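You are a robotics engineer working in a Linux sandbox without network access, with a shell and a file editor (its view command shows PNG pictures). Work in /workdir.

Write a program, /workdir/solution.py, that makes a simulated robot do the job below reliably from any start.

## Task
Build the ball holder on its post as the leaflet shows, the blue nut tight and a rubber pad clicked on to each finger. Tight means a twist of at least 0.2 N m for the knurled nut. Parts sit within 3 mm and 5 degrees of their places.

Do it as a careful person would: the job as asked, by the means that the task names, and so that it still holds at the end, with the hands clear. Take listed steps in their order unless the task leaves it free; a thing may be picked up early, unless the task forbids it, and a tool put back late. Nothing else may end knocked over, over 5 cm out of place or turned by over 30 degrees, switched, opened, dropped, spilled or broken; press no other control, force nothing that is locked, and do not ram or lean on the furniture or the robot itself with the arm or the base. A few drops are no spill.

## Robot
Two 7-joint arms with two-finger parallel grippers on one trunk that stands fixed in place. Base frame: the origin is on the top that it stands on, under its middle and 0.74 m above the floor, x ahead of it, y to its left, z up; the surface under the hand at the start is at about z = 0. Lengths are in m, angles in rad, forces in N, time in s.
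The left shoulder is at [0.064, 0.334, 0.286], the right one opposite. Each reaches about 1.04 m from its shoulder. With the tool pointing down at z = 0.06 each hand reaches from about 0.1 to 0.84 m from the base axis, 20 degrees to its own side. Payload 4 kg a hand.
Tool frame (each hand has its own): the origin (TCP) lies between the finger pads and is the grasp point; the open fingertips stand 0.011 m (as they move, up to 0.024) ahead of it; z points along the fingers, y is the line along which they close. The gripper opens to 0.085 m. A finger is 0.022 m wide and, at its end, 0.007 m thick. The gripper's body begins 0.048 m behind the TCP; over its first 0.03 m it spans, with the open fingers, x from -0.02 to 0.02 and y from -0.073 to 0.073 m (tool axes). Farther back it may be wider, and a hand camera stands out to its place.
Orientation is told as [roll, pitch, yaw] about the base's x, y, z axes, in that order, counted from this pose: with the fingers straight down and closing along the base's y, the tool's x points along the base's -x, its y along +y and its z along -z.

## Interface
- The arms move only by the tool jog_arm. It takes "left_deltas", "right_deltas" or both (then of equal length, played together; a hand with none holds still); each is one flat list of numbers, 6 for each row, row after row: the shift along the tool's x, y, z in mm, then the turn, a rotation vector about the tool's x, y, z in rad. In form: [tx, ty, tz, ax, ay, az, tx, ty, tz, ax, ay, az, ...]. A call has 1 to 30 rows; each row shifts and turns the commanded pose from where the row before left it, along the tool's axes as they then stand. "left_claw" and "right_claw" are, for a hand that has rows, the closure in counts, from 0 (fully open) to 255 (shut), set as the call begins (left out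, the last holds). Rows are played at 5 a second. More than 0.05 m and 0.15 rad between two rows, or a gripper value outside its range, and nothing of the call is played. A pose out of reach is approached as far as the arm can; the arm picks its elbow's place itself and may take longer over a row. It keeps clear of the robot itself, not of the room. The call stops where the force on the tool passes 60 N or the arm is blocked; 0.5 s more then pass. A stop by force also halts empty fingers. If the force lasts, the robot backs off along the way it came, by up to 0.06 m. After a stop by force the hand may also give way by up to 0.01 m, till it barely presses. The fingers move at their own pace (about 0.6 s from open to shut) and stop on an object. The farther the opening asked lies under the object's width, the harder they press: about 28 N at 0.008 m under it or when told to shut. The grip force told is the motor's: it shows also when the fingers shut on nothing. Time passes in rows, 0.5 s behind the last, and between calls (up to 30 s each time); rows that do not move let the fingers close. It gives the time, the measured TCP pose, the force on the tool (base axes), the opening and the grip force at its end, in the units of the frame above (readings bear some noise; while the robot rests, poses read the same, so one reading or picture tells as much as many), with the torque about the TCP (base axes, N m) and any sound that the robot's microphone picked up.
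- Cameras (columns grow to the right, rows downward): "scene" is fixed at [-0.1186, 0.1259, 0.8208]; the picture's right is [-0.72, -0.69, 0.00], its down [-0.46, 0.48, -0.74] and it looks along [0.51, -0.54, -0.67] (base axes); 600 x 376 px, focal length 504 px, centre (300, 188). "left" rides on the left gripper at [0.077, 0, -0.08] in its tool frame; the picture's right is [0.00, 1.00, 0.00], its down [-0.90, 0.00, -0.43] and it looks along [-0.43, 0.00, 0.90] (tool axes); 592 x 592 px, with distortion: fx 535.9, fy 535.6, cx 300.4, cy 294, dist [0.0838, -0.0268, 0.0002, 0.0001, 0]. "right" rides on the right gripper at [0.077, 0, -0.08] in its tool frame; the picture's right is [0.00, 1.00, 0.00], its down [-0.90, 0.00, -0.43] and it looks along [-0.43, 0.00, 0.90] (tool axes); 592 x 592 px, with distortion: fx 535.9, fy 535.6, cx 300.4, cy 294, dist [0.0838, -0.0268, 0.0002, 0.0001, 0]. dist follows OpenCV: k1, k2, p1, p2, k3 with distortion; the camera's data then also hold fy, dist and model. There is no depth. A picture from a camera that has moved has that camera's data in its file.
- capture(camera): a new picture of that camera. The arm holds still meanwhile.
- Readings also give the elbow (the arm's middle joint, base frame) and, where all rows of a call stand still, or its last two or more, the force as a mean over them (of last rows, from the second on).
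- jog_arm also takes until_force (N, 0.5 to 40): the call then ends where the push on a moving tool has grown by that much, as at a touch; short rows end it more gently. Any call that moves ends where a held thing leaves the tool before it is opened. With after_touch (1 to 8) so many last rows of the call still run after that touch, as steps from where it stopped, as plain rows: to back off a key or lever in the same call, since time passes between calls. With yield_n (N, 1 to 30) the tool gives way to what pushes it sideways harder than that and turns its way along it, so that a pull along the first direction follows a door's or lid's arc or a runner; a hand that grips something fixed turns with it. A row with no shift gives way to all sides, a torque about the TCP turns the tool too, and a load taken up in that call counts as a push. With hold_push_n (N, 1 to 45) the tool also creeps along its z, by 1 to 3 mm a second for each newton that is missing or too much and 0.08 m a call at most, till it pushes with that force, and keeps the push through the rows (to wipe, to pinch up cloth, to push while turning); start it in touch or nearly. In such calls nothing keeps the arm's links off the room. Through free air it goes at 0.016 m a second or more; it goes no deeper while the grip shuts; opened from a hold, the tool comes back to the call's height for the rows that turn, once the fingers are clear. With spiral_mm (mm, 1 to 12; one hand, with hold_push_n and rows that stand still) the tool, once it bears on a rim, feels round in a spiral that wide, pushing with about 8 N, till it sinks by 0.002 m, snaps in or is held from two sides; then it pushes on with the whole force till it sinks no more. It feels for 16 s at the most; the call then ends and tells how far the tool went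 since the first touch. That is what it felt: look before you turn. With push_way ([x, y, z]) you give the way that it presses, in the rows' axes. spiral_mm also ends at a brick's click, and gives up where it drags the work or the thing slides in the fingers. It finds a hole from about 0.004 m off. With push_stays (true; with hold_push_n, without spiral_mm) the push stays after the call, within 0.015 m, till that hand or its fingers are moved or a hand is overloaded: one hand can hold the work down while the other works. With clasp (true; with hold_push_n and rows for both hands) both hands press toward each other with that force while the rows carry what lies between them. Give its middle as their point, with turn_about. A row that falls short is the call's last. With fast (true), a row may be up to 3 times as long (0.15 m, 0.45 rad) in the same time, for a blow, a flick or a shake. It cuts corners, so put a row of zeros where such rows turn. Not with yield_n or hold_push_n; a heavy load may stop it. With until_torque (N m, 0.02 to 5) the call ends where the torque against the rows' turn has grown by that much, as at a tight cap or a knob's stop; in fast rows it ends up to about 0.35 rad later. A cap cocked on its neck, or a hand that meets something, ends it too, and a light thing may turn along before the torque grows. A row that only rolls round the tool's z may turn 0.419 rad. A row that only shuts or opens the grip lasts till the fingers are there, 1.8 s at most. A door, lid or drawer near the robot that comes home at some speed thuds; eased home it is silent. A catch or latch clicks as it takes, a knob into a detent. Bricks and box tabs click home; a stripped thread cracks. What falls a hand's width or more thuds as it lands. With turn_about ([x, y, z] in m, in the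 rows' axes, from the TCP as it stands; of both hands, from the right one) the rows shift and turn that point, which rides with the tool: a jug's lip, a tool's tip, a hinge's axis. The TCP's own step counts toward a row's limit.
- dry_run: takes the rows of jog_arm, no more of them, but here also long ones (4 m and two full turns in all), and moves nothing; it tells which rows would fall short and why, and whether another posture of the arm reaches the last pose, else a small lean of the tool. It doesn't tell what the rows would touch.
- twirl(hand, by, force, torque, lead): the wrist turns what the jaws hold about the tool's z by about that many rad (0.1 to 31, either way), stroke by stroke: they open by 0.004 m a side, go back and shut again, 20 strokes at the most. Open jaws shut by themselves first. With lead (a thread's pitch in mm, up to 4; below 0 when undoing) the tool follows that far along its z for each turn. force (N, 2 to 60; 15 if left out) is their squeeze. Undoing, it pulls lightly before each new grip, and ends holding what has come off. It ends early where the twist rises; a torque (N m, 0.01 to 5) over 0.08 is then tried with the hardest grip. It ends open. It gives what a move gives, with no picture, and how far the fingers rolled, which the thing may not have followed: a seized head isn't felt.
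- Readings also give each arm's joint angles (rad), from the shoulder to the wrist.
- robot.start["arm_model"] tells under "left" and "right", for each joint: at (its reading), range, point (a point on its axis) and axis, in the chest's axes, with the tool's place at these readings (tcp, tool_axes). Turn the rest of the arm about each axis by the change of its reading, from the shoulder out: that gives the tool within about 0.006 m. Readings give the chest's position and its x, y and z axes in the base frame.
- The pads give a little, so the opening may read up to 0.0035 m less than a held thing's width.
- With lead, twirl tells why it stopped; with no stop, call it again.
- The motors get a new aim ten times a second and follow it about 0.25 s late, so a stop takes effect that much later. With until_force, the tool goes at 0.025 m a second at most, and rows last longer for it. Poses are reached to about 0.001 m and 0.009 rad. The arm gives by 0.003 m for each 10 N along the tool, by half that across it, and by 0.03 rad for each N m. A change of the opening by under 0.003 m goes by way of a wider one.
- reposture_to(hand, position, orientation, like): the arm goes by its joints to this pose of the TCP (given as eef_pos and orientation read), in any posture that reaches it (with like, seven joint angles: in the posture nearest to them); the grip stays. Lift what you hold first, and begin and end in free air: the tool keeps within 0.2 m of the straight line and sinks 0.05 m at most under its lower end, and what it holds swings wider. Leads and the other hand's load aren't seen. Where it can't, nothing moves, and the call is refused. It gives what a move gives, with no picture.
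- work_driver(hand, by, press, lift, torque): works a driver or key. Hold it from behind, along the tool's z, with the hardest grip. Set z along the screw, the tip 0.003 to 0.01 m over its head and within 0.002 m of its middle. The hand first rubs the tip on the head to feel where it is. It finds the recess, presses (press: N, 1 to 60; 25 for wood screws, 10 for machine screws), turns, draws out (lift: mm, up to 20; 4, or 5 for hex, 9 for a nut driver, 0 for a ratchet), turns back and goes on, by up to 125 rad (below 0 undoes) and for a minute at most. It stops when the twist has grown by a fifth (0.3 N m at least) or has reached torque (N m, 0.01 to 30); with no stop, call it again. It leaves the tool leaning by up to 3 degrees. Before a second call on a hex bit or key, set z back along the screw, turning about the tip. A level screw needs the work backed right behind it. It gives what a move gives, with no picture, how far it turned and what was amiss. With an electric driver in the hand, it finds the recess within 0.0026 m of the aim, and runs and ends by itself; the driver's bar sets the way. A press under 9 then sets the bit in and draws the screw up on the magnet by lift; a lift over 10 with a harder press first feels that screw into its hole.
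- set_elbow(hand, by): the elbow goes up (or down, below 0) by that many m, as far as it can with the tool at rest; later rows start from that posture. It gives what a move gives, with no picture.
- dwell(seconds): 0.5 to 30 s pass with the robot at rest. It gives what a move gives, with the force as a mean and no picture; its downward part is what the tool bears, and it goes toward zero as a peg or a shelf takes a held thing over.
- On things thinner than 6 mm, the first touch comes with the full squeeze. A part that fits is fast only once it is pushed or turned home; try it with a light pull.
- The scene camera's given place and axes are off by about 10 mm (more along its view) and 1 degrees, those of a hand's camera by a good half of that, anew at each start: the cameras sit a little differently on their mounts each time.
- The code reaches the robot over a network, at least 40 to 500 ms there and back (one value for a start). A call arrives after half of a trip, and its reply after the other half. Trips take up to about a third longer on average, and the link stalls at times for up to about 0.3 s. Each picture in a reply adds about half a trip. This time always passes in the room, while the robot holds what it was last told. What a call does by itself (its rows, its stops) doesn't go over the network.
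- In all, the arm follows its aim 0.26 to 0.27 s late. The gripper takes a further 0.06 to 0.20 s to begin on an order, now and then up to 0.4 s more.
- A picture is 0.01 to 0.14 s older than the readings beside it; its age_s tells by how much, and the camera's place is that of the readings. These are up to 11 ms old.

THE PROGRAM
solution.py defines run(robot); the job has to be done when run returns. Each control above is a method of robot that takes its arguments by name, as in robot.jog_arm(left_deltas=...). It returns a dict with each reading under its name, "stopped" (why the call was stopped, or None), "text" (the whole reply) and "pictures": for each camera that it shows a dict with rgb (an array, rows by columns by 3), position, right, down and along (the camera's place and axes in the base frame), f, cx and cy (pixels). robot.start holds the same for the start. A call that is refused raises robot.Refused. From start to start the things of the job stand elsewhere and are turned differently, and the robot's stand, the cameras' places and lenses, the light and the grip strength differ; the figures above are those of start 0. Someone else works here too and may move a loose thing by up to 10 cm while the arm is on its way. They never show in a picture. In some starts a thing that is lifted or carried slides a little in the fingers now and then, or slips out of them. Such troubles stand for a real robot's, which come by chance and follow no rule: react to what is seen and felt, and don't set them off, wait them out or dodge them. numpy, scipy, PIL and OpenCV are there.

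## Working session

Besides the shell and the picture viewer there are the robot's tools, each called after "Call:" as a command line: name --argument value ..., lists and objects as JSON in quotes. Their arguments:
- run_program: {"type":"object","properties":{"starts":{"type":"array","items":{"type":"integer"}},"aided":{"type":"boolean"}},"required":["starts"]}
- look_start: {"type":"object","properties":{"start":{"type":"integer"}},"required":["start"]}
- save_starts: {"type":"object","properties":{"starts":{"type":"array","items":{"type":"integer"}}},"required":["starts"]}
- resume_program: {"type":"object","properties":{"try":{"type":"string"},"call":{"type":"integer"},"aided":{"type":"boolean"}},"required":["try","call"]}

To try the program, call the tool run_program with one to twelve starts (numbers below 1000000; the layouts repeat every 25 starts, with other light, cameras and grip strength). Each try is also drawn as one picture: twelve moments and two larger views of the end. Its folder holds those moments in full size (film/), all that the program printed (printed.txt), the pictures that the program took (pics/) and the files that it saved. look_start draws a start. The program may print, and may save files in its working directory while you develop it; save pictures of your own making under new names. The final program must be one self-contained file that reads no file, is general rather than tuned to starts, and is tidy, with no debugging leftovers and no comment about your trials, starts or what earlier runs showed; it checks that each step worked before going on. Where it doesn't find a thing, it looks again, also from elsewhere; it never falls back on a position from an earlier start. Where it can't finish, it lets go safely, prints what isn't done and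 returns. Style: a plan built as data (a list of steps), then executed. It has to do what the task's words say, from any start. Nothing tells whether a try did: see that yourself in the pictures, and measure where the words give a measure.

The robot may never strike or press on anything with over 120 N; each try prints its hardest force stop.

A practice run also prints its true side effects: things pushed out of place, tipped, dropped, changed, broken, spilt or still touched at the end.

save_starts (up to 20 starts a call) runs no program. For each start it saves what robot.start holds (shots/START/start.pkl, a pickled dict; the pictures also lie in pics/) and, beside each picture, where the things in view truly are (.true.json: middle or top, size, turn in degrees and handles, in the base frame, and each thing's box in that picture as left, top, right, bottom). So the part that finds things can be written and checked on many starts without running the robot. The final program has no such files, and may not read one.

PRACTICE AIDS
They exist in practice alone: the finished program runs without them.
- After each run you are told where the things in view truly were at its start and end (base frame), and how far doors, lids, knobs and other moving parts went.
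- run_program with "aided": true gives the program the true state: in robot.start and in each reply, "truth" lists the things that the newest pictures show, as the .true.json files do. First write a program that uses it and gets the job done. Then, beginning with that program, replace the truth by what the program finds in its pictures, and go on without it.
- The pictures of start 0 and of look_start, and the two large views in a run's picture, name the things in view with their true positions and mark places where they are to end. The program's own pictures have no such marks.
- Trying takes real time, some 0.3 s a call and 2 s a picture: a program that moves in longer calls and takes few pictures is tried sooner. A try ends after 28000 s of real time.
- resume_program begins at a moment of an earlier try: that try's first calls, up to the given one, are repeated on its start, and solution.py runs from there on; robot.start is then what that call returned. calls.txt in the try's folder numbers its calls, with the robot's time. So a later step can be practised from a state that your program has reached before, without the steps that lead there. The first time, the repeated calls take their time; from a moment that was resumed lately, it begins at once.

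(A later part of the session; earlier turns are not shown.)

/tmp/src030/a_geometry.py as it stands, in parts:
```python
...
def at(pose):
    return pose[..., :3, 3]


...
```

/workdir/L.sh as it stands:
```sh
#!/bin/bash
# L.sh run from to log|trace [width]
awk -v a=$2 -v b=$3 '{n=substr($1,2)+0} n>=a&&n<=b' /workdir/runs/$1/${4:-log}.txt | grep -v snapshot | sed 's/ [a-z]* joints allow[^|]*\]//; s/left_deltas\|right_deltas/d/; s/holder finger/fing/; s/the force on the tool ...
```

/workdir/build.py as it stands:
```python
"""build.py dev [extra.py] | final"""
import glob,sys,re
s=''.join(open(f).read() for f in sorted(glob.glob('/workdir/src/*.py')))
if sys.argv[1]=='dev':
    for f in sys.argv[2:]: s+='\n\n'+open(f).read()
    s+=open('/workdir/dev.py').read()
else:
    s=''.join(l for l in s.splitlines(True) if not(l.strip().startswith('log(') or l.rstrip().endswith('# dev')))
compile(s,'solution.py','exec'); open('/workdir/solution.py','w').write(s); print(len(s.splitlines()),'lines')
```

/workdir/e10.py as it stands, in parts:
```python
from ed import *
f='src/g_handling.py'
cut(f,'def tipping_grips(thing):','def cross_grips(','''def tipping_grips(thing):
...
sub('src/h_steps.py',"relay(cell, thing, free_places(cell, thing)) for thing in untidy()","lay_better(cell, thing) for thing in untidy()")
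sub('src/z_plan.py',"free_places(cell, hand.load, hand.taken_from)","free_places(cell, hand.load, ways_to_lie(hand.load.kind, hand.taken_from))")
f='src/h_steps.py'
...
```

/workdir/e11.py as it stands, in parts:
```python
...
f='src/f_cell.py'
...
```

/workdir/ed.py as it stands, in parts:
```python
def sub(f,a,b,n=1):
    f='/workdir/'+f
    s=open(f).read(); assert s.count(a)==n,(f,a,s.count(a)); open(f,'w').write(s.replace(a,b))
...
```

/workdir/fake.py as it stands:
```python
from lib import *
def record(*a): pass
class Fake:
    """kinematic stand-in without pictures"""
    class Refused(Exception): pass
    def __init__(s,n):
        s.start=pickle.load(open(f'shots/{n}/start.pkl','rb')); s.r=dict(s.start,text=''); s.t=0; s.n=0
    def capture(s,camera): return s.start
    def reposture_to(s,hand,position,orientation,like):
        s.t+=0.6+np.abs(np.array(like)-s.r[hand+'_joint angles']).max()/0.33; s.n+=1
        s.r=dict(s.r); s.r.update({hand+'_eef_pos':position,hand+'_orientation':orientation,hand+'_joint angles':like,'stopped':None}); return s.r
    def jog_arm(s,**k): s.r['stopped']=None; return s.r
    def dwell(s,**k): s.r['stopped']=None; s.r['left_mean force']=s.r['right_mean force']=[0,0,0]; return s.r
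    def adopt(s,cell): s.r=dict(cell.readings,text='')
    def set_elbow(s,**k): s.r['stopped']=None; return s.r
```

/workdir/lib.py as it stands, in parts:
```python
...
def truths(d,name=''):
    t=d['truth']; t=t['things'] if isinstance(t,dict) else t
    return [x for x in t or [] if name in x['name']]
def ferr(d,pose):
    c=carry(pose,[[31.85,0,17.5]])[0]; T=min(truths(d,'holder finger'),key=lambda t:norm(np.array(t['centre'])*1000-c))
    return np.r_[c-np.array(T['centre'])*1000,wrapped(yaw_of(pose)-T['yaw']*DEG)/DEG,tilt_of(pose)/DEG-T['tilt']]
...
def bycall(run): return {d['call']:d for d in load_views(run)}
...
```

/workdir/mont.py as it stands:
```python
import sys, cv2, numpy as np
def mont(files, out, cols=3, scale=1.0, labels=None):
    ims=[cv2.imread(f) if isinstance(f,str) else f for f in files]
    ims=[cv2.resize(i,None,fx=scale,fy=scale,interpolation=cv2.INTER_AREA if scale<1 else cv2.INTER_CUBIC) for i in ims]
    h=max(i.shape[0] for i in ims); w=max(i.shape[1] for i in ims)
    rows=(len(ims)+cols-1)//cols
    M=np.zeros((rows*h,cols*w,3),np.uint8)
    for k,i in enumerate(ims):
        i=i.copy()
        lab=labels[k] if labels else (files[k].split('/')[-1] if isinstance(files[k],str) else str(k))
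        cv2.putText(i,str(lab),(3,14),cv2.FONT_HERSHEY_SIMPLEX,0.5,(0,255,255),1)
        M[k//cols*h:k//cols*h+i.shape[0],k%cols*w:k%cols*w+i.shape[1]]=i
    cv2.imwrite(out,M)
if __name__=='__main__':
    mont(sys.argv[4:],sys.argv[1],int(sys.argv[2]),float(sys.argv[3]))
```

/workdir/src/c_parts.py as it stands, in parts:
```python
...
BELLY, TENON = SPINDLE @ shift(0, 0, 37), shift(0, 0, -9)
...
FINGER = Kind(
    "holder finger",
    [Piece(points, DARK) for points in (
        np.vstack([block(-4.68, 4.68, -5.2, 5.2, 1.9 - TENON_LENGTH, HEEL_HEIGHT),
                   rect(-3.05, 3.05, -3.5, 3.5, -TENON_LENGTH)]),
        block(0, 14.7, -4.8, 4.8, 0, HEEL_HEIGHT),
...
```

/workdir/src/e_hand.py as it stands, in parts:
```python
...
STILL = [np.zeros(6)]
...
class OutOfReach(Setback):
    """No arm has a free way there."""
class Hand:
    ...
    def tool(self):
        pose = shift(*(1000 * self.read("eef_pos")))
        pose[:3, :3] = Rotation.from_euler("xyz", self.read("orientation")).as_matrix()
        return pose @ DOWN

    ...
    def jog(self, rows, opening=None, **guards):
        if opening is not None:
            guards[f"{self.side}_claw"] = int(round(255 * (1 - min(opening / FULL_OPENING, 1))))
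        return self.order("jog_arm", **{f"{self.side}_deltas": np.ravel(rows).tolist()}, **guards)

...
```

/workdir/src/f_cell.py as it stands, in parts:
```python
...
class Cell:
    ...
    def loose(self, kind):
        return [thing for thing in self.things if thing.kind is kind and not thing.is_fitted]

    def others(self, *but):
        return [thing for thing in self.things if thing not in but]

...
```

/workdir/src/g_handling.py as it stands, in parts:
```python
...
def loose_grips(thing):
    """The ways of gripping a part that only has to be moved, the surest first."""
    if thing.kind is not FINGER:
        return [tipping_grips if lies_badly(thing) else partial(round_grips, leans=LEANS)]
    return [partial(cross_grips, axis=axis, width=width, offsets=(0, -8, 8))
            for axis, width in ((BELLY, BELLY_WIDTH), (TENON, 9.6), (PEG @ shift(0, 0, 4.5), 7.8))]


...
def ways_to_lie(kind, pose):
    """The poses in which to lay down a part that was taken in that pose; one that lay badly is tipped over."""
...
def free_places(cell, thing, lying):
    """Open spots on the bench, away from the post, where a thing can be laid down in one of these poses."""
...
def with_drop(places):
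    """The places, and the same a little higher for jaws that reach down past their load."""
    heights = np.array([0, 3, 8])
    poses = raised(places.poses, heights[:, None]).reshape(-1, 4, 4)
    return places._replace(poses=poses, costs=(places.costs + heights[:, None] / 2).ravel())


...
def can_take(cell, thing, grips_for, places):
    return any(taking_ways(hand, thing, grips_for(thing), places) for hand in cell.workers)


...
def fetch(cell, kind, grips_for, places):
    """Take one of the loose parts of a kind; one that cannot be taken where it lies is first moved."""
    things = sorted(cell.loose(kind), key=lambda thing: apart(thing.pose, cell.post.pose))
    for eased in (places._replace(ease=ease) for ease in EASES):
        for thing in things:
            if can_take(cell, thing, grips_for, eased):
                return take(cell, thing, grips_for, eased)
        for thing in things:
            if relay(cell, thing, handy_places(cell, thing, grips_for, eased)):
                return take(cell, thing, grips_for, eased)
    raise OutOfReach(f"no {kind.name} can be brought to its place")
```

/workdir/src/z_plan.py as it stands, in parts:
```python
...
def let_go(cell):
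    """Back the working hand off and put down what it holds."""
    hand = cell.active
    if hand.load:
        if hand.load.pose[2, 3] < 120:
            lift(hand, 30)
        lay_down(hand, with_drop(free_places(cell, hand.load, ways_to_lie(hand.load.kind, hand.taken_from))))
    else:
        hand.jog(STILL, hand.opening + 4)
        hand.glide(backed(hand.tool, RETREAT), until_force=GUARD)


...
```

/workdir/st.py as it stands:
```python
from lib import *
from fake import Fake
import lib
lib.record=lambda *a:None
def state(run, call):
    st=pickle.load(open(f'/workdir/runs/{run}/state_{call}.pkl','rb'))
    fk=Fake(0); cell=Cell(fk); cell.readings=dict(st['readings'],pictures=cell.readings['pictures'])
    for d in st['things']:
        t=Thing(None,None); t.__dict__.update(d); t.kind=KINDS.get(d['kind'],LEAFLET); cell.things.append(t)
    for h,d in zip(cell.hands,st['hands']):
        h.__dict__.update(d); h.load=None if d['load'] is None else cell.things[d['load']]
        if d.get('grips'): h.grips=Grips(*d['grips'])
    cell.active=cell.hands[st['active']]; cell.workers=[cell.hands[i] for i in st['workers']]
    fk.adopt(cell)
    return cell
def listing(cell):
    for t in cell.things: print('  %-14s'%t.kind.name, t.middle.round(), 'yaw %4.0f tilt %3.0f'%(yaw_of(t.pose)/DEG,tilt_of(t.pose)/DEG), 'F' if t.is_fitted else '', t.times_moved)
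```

```bash
cd /workdir; rm -f view/*; python - <<'E'
import cv2,numpy as np
a=cv2.imread('/workdir/runs/031_start71/film.png')[600:,:640]; b=cv2.imread('/workdir/runs/031_start51/film.png')[600:,:640]
cv2.imwrite('/workdir/view/a.png',np.hstack([a,b]))
E
./L.sh 031_start71 690 910 log 150 | grep -v "seat \|lie \|hold \|skew\|touch\|strays" | head -50
```

```text
[690 1397] INJECT 3
[690 1397] SETBACK put the six fingers in the hub Dropped('injected')
[695 1404] new finger stand [289.65 234.46 9. ] 0.88 0.62 0
[707 1418] stray 0.77 0.95 [218.65 74.77 25.69] E[-0.3 -0.1 1.4 1.4 0.2]
[733 1497] grasp fing 19.80 [-0.3 0.4 0.3]
[740 1511] carry 9 2.17 [-0.05 1.09 -1.04 2.07 0.41 1.01 1.9 ]
[744 1516] relay fing [ 155.43 -130.02 12.96] 0.55
[751 1536] take fing right [ 154.73 -126.18 10.6 ] 197.03 [ 0.48 -1. -0.7 -0.03 -0.02 0.01] 18.45 21 E[ 0. 0.5 -0.1 -0.2 -1.7]
[755 1548] grasp fing 20.60 [-0.1 -0.5 0.2]
[759 1555] carry 138 13.26 [-0.4 0.76 -0.35 2.43 -0.59 0.64 2.12]
[763 1562] relay fing [ 184.87 -180.15 13.52] -5.01
[770 1574] take fing right [ 181.67 -180.15 10.6 ] 212.07 [-0.76 1.18 0.88 -0.01 0.02 -0.03] 7.71 38 E[-0. -0.4 0.2 0.5 0.3]
[774 1582] grasp fing 20.00 [1. 0.1 0.7]
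[779 1595] carry 2 2.45 [ 0.2 0.87 -0.02 2.06 -0.89 1.33 0.93]
[790 1612] confirm fing 0.66 0.74 [-0.15 0.07 0.54 0.01 -0.15 -0.22] E[-0.2 -0.2 -0.5 -0.4 -0.3]
[797 1628] grasp fing 10.60 [0.1 1.1 1.2]
[804 1639] carry 0 2.98 [ 0.92 0.48 -0.35 1.88 0.22 0.82 0.18]
[815 1656] confirm fing 0.87 1.00 [ 0.17 -0.24 0.87 -0.02 -0.03 -0.3 ] E[-0.3 -0.1 -0.2 -0.5 -0.2]
[820 1675] take fing left [ 154.19 -277.56 10.6 ] 197.51 [ 0.41 0.65 -0.75 0.02 -0.01 -0.01] 18.18 72 E[ 0.2 0.1 0.4 -0.8 1. ]
[824 1685] grasp fing 20.70 [0.2 0.8 0.5]
[829 1694] carry 80 13.94 [ 0.87 0.75 -0.39 1.83 -0.36 0.29 2.42]
[833 1701] relay fing [ 194.53 -220.01 11.28] -2.61
[837 1707] gone knurled nut ([ 214.16 -290.86 6. ])
[840 1713] take fing left [ 194.15 -219.69 10.6 ] 221.09 [-0.54 -0.89 0.32 -0.01 0.01 0.01] 10.18 38 E[-0.1 0.5 0.3 0.5 0.4]
[844 1720] grasp fing 20.40 [-0.2 0.3 0.9]
[849 1739] carry 0 5.39 [-0.08 0.85 0. 2.42 -1.32 1.18 -0.96]
[854 1765] spiral [ 1.52 1.86 -1.91 -1.05 2.2 0.79] False 
[859 1771] confirm fing 0.74 0.61 [ 0.2 0.2 0.14 0.17 -0.54 1.57] E[ 0.7 -0. -0.7 1.4 -0.7]
[878 1798] new knurled nut [ 185.46 -376.03 6. ] 0.94 1.00 0
[909 1852] survey Counter({'rubber pad': 6, 'fing': 5, 'finger stand': 2, 'post': 1, 'leaflet': 1, 'clamp disc': 1, 'hub': 1, 'knurled nut': 1})
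[909 1852] SETBACK put the six fingers in the hub Setback('no fing is to be found')
```

View /workdir/view/a.png

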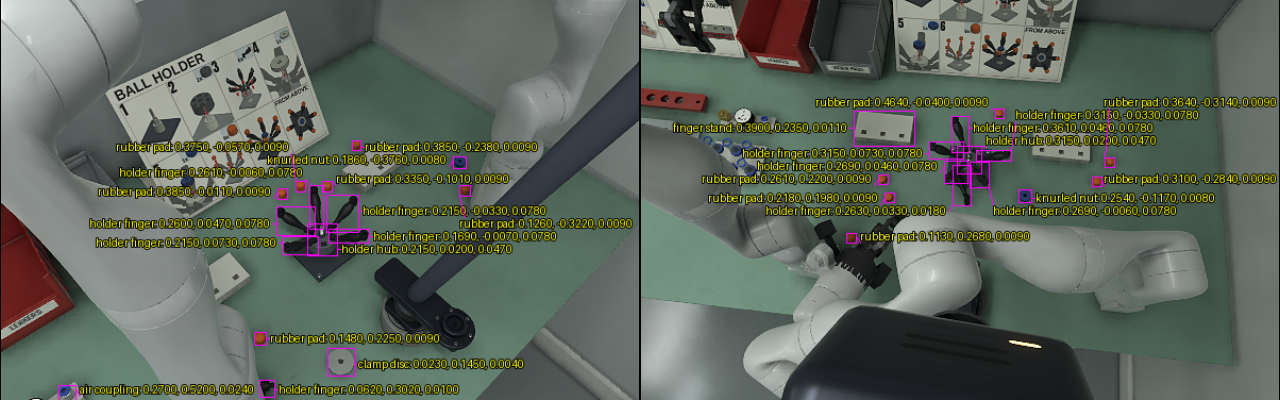

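```bash
cd /workdir && cat > t54.py <<'E'
from lib import *
D=bycall(sys.argv[1]); seen=set()
for c in sorted(D):
    if c>int(sys.argv[2]): break
    for t in truths(D[c],'holder finger'):
        k=tuple(np.round(np.array(t['centre'])*1000/12).astype(int))
        if t['centre'][2]<0.04 and t['centre'][1]>0.1 and k not in seen: seen.add(k); print(c,t['centre'],t['yaw'],t['tilt'])
E
python t54.py 031_start71 910; grep -n "relay\|gone\|new " runs/031_start71/log.txt | awk -F'[][ ]' '$2<700' | grep finger | cut -c1-120
```

```text
9 [0.412, 0.102, 0.009] 175.0 90
9 [0.149, 0.142, 0.01] 163.0 101
197 [0.062, 0.302, 0.01] -34.0 101
458 [0.396, 0.172, 0.009] -123.0 90
20:[65 116] new finger stand [289.96 234.88   9.  ] 1.00 0.88 0
21:[65 116] new holder finger [139.78 151.91  10.6 ] 0.99 1.00 0
29:[65 116] new holder finger [400.9  109.84  10.6 ] 0.99 0.80 0
30:[65 116] new holder finger [293.91  50.35  10.6 ] 0.91 0.76 0
31:[65 116] new holder finger [ 217.56 -102.6    10.6 ] 0.91 1.00 0
34:[65 116] new holder finger [102.22 -83.77  10.6 ] 0.87 1.00 0
35:[65 116] new finger stand [ 306.9 -219.     9. ] 1.00 0.87 0
38:[65 116] new holder finger [ 376.77 -180.64   10.6 ] 0.88 1.00 0
47:[80 172] relay holder finger [ 207.44 -198.42   11.41] 0.89
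53:[99 202] relay holder finger [ 165.01 -129.49   11.91] 1.14
103:[246 477] new holder finger [203.37 -22.41  16.01] 0.96 0.90 0
117:[293 571] relay holder finger [ 147.79 -136.1    16.31] -2.28
125:[320 622] new holder finger [156.33 -67.56  10.6 ] 0.94 1.00 0
139:[367 717] relay holder finger [ 145.82 -129.6    10.99] 0.47
167:[454 900] relay holder finger [396.14 158.84  10.94] -2.49
176:[483 955] new holder finger [324.02   0.05  10.6 ] 0.88 1.00 0
190:[529 1056] relay holder finger [372.78  72.26  11.17] 0.49
217:[602 1202] new holder finger [ 153.95 -277.39   10.6 ] 1.00 0.92 0
229:[647 1311] relay holder finger [ 394.22 -140.56   12.17] 1.46
230:[654 1326] gone finger stand ([289.65 235.41   9.  ])
247:[695 1404] new finger stand [289.65 234.46   9.  ] 0.88 0.62 0
```

```bash
cd /workdir && ./L.sh 031_start71 66 212 log 150 | grep -v "seat \|lie \|hold \|skew\|touch\|strays\|carry" | head -40; python - <<'E'
from lib import *
D=bycall('031_start71')
for c in sorted(D):
    if c>215: break
    print(c,[t['centre'] for t in truths(D[c],'holder finger') if t['centre'][0]<0.2 and t['centre'][1]>0.1],[at(p@BELLY).round() for k,p,f in D[c]['things'] if k=='holder finger' and p[0,3]<200 and p[1,3]>100],end=' | ') if truths(D[c],'holder finger') and c>130 else None
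E
```

```text
[68 147] take fing left [294.8 50.71 10.6 ] 168.70 [-0.3 2.37 1.04 -0.01 0.02 -0.06] 5.93 36 E[-0.2 0.1 0.3 0. -0.7]
[72 160] grasp fing 20.90 [-0.3 0.6 -0.6]
[80 172] relay fing [ 207.44 -198.42 11.41] 0.89
[87 183] take fing left [ 217.57 -102.46 10.6 ] 226.55 [ 1.51 -0.03 -0.58 -0.02 0. -0.02] 2.41 81 E[-1.1 0.7 0.3 -0.1 -0.7]
[91 191] grasp fing 20.90 [-0.1 0.3 0.2]
[99 202] relay fing [ 165.01 -129.49 11.91] 1.14
[106 214] take rubber pad left [91.15 10.92 5. ] 197.79 [ 1.04 -0.48 0. 0. 0. 0.07] 4.27 34 E[ 0.1 -0.1 -0.3 0. 0. ]
[110 223] grasp rubber pad 20.40 [-0.6 -0.4 -0.6]
[118 235] relay rubber pad [ 335.16 -100.17 4.5 ] -0.50
[125 247] take hub left [396.43 193.39 10. ] 204.50 [-0.82 -0.69 0. 0. 0. 0. ] 1.82 11 E[ -0.6 -0.6 0. 180. 0. ]
[129 255] grasp hub 57.70 [ 0.1 -0.4 0. ]
[145 281] confirm hub 0.72 1.00 [-0.1 0.11 1. 0. 0. -0.13] E[ 0.1 -0.2 1. 179.8 0. ]
[149 284] confirm hub 0.68 1.00 [-0.49 -0. 0.83 0. 0. -0.09] E[ -0.3 -0.1 0.8 179.7 0. ]
[153 294] take fing left [103.26 -83.19 10.6 ] 241.12 [-0.38 -0.44 -0.37 -0. 0. 0.01] 13.72 39 E[0.1 0.4 0.3 0.2 0.5]
[157 302] grasp fing 19.90 [-0.1 -0.3 0.6]
[170 330] spiral [ 0.94 -0.92 1.19 -0.28 0.39 0.04] False nd): it sank and bears again, or is held from two sides; the comm
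[175 334] confirm fing 0.72 1.00 [ 0.06 -0.18 0.78 -0.35 -0.07 -2.04] E[-0.2 0. -0.3 -0.2 -0.2]
[180 347] take fing right [139.89 151.84 10.6 ] 217.51 [-0.16 -1.29 -0.16 -0. 0.01 0.03] 11.37 23 E[-0.5 -0.3 -0. 0.6 -0.5]
[184 354] grasp fing 21.20 [ 0.3 -0.1 0.9]
[189 361] REFUSED reposture_to right [ 0.12 1.24 0. 2.34 -1.22 1.4 -1.73] from (0.97, 0.58, -0.03, 1.49, -0.41, 1.65, 0.18) it found no way there; not
[192 372] INJECT 1
[192 372] SETBACK put the six fingers in the hub Dropped('injected')
[209 397] stray 0.32 0.87 [228.09 -13.53 43.19] E[-37.5 -58.1 -22. -23.9 137.3]
132 [[0.149, 0.142, 0.01]] [array([140., 152.,  11.])] | 136 [[0.149, 0.142, 0.01]] [array([140., 152.,  11.])] | 145 [[0.149, 0.142, 0.01]] [array([140., 152.,  11.])] | 148 [[0.149, 0.142, 0.01]] [array([140., 152.,  11.])] | 149 [[0.149, 0.142, 0.01]] [array([140., 152.,  11.])] | 153 [[0.149, 0.142, 0.01]] [array([140., 152.,  11.])] | 160 [[0.149, 0.142, 0.01]] [array([140., 152.,  11.])] | 166 [[0.149, 0.142, 0.01]] [array([140., 152.,  11.])] | 172 [[0.149, 0.142, 0.01]] [array([140., 152.,  11.])] | 175 [[0.149, 0.142, 0.01]] [array([140., 152.,  11.])] | 180 [[0.149, 0.142, 0.01]] [array([140., 152.,  11.])] | 187 [[0.154, 0.146, 0.053]] [array([146., 157.,  54.])] | 197 [[0.062, 0.302, 0.01]] [] | 200 [[0.062, 0.302, 0.01]] [] | 203 [[0.062, 0.302, 0.01]] [] | 206 [[0.062, 0.302, 0.01]] [] | 209 [[0.062, 0.302, 0.01]] [] | 212 [[0.062, 0.302, 0.01]] [] | 
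```

```bash
cd /workdir && ls runs/031_start51/state_* | tr '\n' ' '; cat > t55.py <<'E'
from st import *
import lib,st
c=max(int(f.split('_')[-1][:-4]) for f in glob.glob('/workdir/runs/031_start51/state_*.pkl'))
cell=state('031_start51',c); listing(cell)
th=cell.loose(FINGER)[0]; print(ferr(bycall('031_start51')[max(k for k in bycall('031_start51') if k<=c)],th.pose))
for leans in (range(-45,46,15),(-60,60),(-70,70)):
    lib.LEANS=leans
    for ease in (0,3):
        t=time.time(); spots=free_places(cell,th,ways_to_lie(FINGER,th.pose))._replace(ease=ease)
        print(leans,ease,[can_take(cell,th,g,with_drop(spots)) for g in loose_grips(th)],time.time()-t)
E
python t55.py
```

```text
runs/031_start51/state_103.pkl runs/031_start51/state_127.pkl runs/031_start51/state_131.pkl runs/031_start51/state_173.pkl runs/031_start51/state_2.pkl runs/031_start51/state_273.pkl runs/031_start51/state_394.pkl runs/031_start51/state_44.pkl runs/031_start51/state_499.pkl runs/031_start51/state_64.pkl   post           [315.  20.   4.] yaw    0 tilt   0 F 0
  leaflet        [564.  25.   0.] yaw    2 tilt   0 F 0
  hub            [315.  20.  44.] yaw  -30 tilt   0 F 0
  rubber pad     [113. 268.   5.] yaw   -2 tilt   0  0
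  rubber pad     [218. 199.   5.] yaw   -9 tilt   0  0
  rubber pad     [260. 220.   5.] yaw    3 tilt   0  0
  finger stand   [390. 235.   9.] yaw    0 tilt   0  0
  holder finger  [371.  52.  84.] yaw   30 tilt   2 F 0
  finger stand   [ 390. -196.    9.] yaw   -0 tilt   0  0
  rubber pad     [464. -40.   5.] yaw   -3 tilt   0  1
  clamp disc     [ 163. -194.    4.] yaw   -2 tilt   0  0
  knurled nut    [ 253. -117.    6.] yaw   11 tilt   0  0
  rubber pad     [ 364. -315.    5.] yaw    8 tilt   0  0
  rubber pad     [ 309. -285.    5.] yaw    9 tilt   0  0
  holder finger  [259.  52.  84.] yaw  150 tilt   2 F 1
  holder finger  [260. -13.  84.] yaw -150 tilt   2 F 0
  holder finger  [314. -44.  86.] yaw  -91 tilt   0 F 0
  holder finger  [275.  36.  16.] yaw   35 tilt  35  0
  holder finger  [315.  84.  84.] yaw   90 tilt   2 F 2
[-0.31 -3.21 -2.79 -1.91  0.63]
range(-45, 46, 15) 0 [False, False, False] 0.5122292041778564
range(-45, 46, 15) 3 [False, False, False] 0.49793052673339844
(-60, 60) 0 [False, False, False] 0.11199235916137695
(-60, 60) 3 [False, False, False] 0.11579394340515137
(-70, 70) 0 [False, False, False] 0.08518481254577637
(-70, 70) 3 [False, False, False] 0.10336899757385254
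```

```bash
cd /workdir && python - <<'E'
from ed import sub
sub('src/z_plan.py','''    else:
        hand.jog(STILL, hand.opening + 4)''','''    elif hand.tool[2, 3] < 160:
        hand.jog(STILL, hand.opening + 4)''')
sub('src/g_handling.py','''    """Take one of the loose parts of a kind; one that cannot be taken where it lies is first moved."""
''','''    """Take one of the loose parts of a kind; one that cannot be taken where it lies is first moved.

    If none can be had, their places are forgotten, so that they are looked for anew.
    """
''')
sub('src/g_handling.py','''    raise OutOfReach(f"no {kind.name} can be brought to its place")''','''    cell.things = cell.others(*things)
    raise OutOfReach(f"no {kind.name} can be brought to its place")''')
E
for s in 50 55; do grep "SETBACK" runs/031_start$s/log.txt | grep -v injected | cut -c1-60; done; ./L.sh 031_start50 254 268 log 150 | grep -v "seat \|lie "; ./L.sh 031_start50 600 628 log 150 | grep -v "seat \|lie "; ./L.sh 031_start50 624 626 trace 200;  ./L.sh 031_start50 264 266 trace 200
```

```text
[212 375] SETBACK put the six fingers in the hub OutOfReach(
[266 485] SETBACK put the six fingers in the hub Blocked("th
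[351 649] SETBACK put the six fingers in the hub OutOfReach(
[626 1235] SETBACK put the six fingers in the hub Blocked("t
[313 652] SETBACK put the six fingers in the hub OutOfReach(
[687 1611] SETBACK put the six fingers in the hub OutOfReach
[254 458] INJECT 3
[254 458] SETBACK put the six fingers in the hub Dropped('injected')
[266 485] SETBACK put the six fingers in the hub Blocked("the hand met something: stopped in row 3 (right hand): FORCE
[600 1176] take fing right [ 461.36 -351.72 10.6 ] 196.09 [ 0.09 -1.12 -0.23 -0.01 -0. 0.02] 8.71 32 E[-0.4 -0. -0.1 0.4 0.1]
[604 1184] grasp fing 20.50 [ 0.5 -0.1 0.3]
[607 1186] hold fing (0.90, 0.85, 0.90) 0.77 [-0. 0. -0. -0. -0. 0.] E[-0.4 0.1 0.1 0.3 0.1]
[610 1198] carry 1 4.23 [-1.44 1.08 -0.66 1.52 0.01 1.67 0.5 ]
[612 1199] hold fing (0.64, 0.75, 0.81) 0.59 [-1.11 0.18 0.23 0.09 2.95 -0.18] E[-0.4 -0.5 -0.1 -1.4 2. ]
[612 1199] skew 0.23 hub E[ -0.2 -0.2 0. -57.2 0. ]
[615 1205] touch 0.13
[616 1211] spiral [ 0.12 1.35 1.09 0.2 0.2 -0.54] False and): it sank and bears again, or is held from two sides; the com
[618 1212] hold unseen 0.10
[621 1216] confirm fing 0.78 0.53 [ 0.09 -0.01 0.2 0.14 -0.17 0.62] E[-0.2 0.1 -0.8 -0.6 -0.4]
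[626 1235] SETBACK put the six fingers in the hub Blocked("the hand met something: stopped in row 3 (right hand): FORCE
[624 1231.1] jog_arm {'d': [0.0, 0.0, 0.0, 0.0, 0.0, 0.0, 1], 'right_claw': 0} -> [ 341.6 -495.9 165.6] w85.3 F[-0.03, -0.15, 0.01] M[0.0, -0.01, -0.02]
[625 1232.4] jog_arm {'d': [-0.06, -0.13, 29.82, 0.0, -0.0, 0.0, 3], 'right_claw': 212} -> [ 341.5 -495. 135.5] w14.4 F[0.2, -0.3, 0.1] M[0.02, -0.03, 0.02]
[626 1235.3] jog_arm {'d': [-0.4, 0.57, 49.72, 0.0, 0.0, 0.0, 3], 'until_force': 5.0} -> [ 337.7 -491.9 91.9] w14.4 F[-0.3, 0.1, 2.3] M[0.02, -0.01, -0.01] | stopped in row 3 (right hand): FORCE
[264 481.1] jog_arm {'d': [0.0, 0.0, 0.0, 0.0, 0.0, 0.0, 1], 'right_claw': 0} -> [ 288.3 -465.2 166. ] w85.3 F[-0.18, 0.11, -0.09] M[-0.02, 0.01, 0.0]
[265 482.4] jog_arm {'d': [0.45, 0.29, 30.21, 0.0, -0.01, -0.0, 3], 'right_claw': 212} -> [ 288.3 -463.2 135.4] w14.7 F[-0.4, 0.5, 0.4] M[0.01, 0.01, 0.04]
[266 485.3] jog_arm {'d': [-1.25, -1.48, 49.65, 0.0, 0.0, 0.01, 3], 'until_force': 5.0} -> [ 291.1 -467.7 91.8] w14.7 F[0.6, -0.4, 0.3] M[-0.05, 0.01, -0.01] | stopped in row 3 (right hand): FORCE
```

```bash
cd /workdir && python build.py dev && rm -rf /tmp/src032 && cp -r src /tmp/src032; du -sh runs; df -h /workdir | tail -1
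```

```text
2074 lines
3.1G	runs
/dev/vda        252G  4.6G   77G   6% /
```

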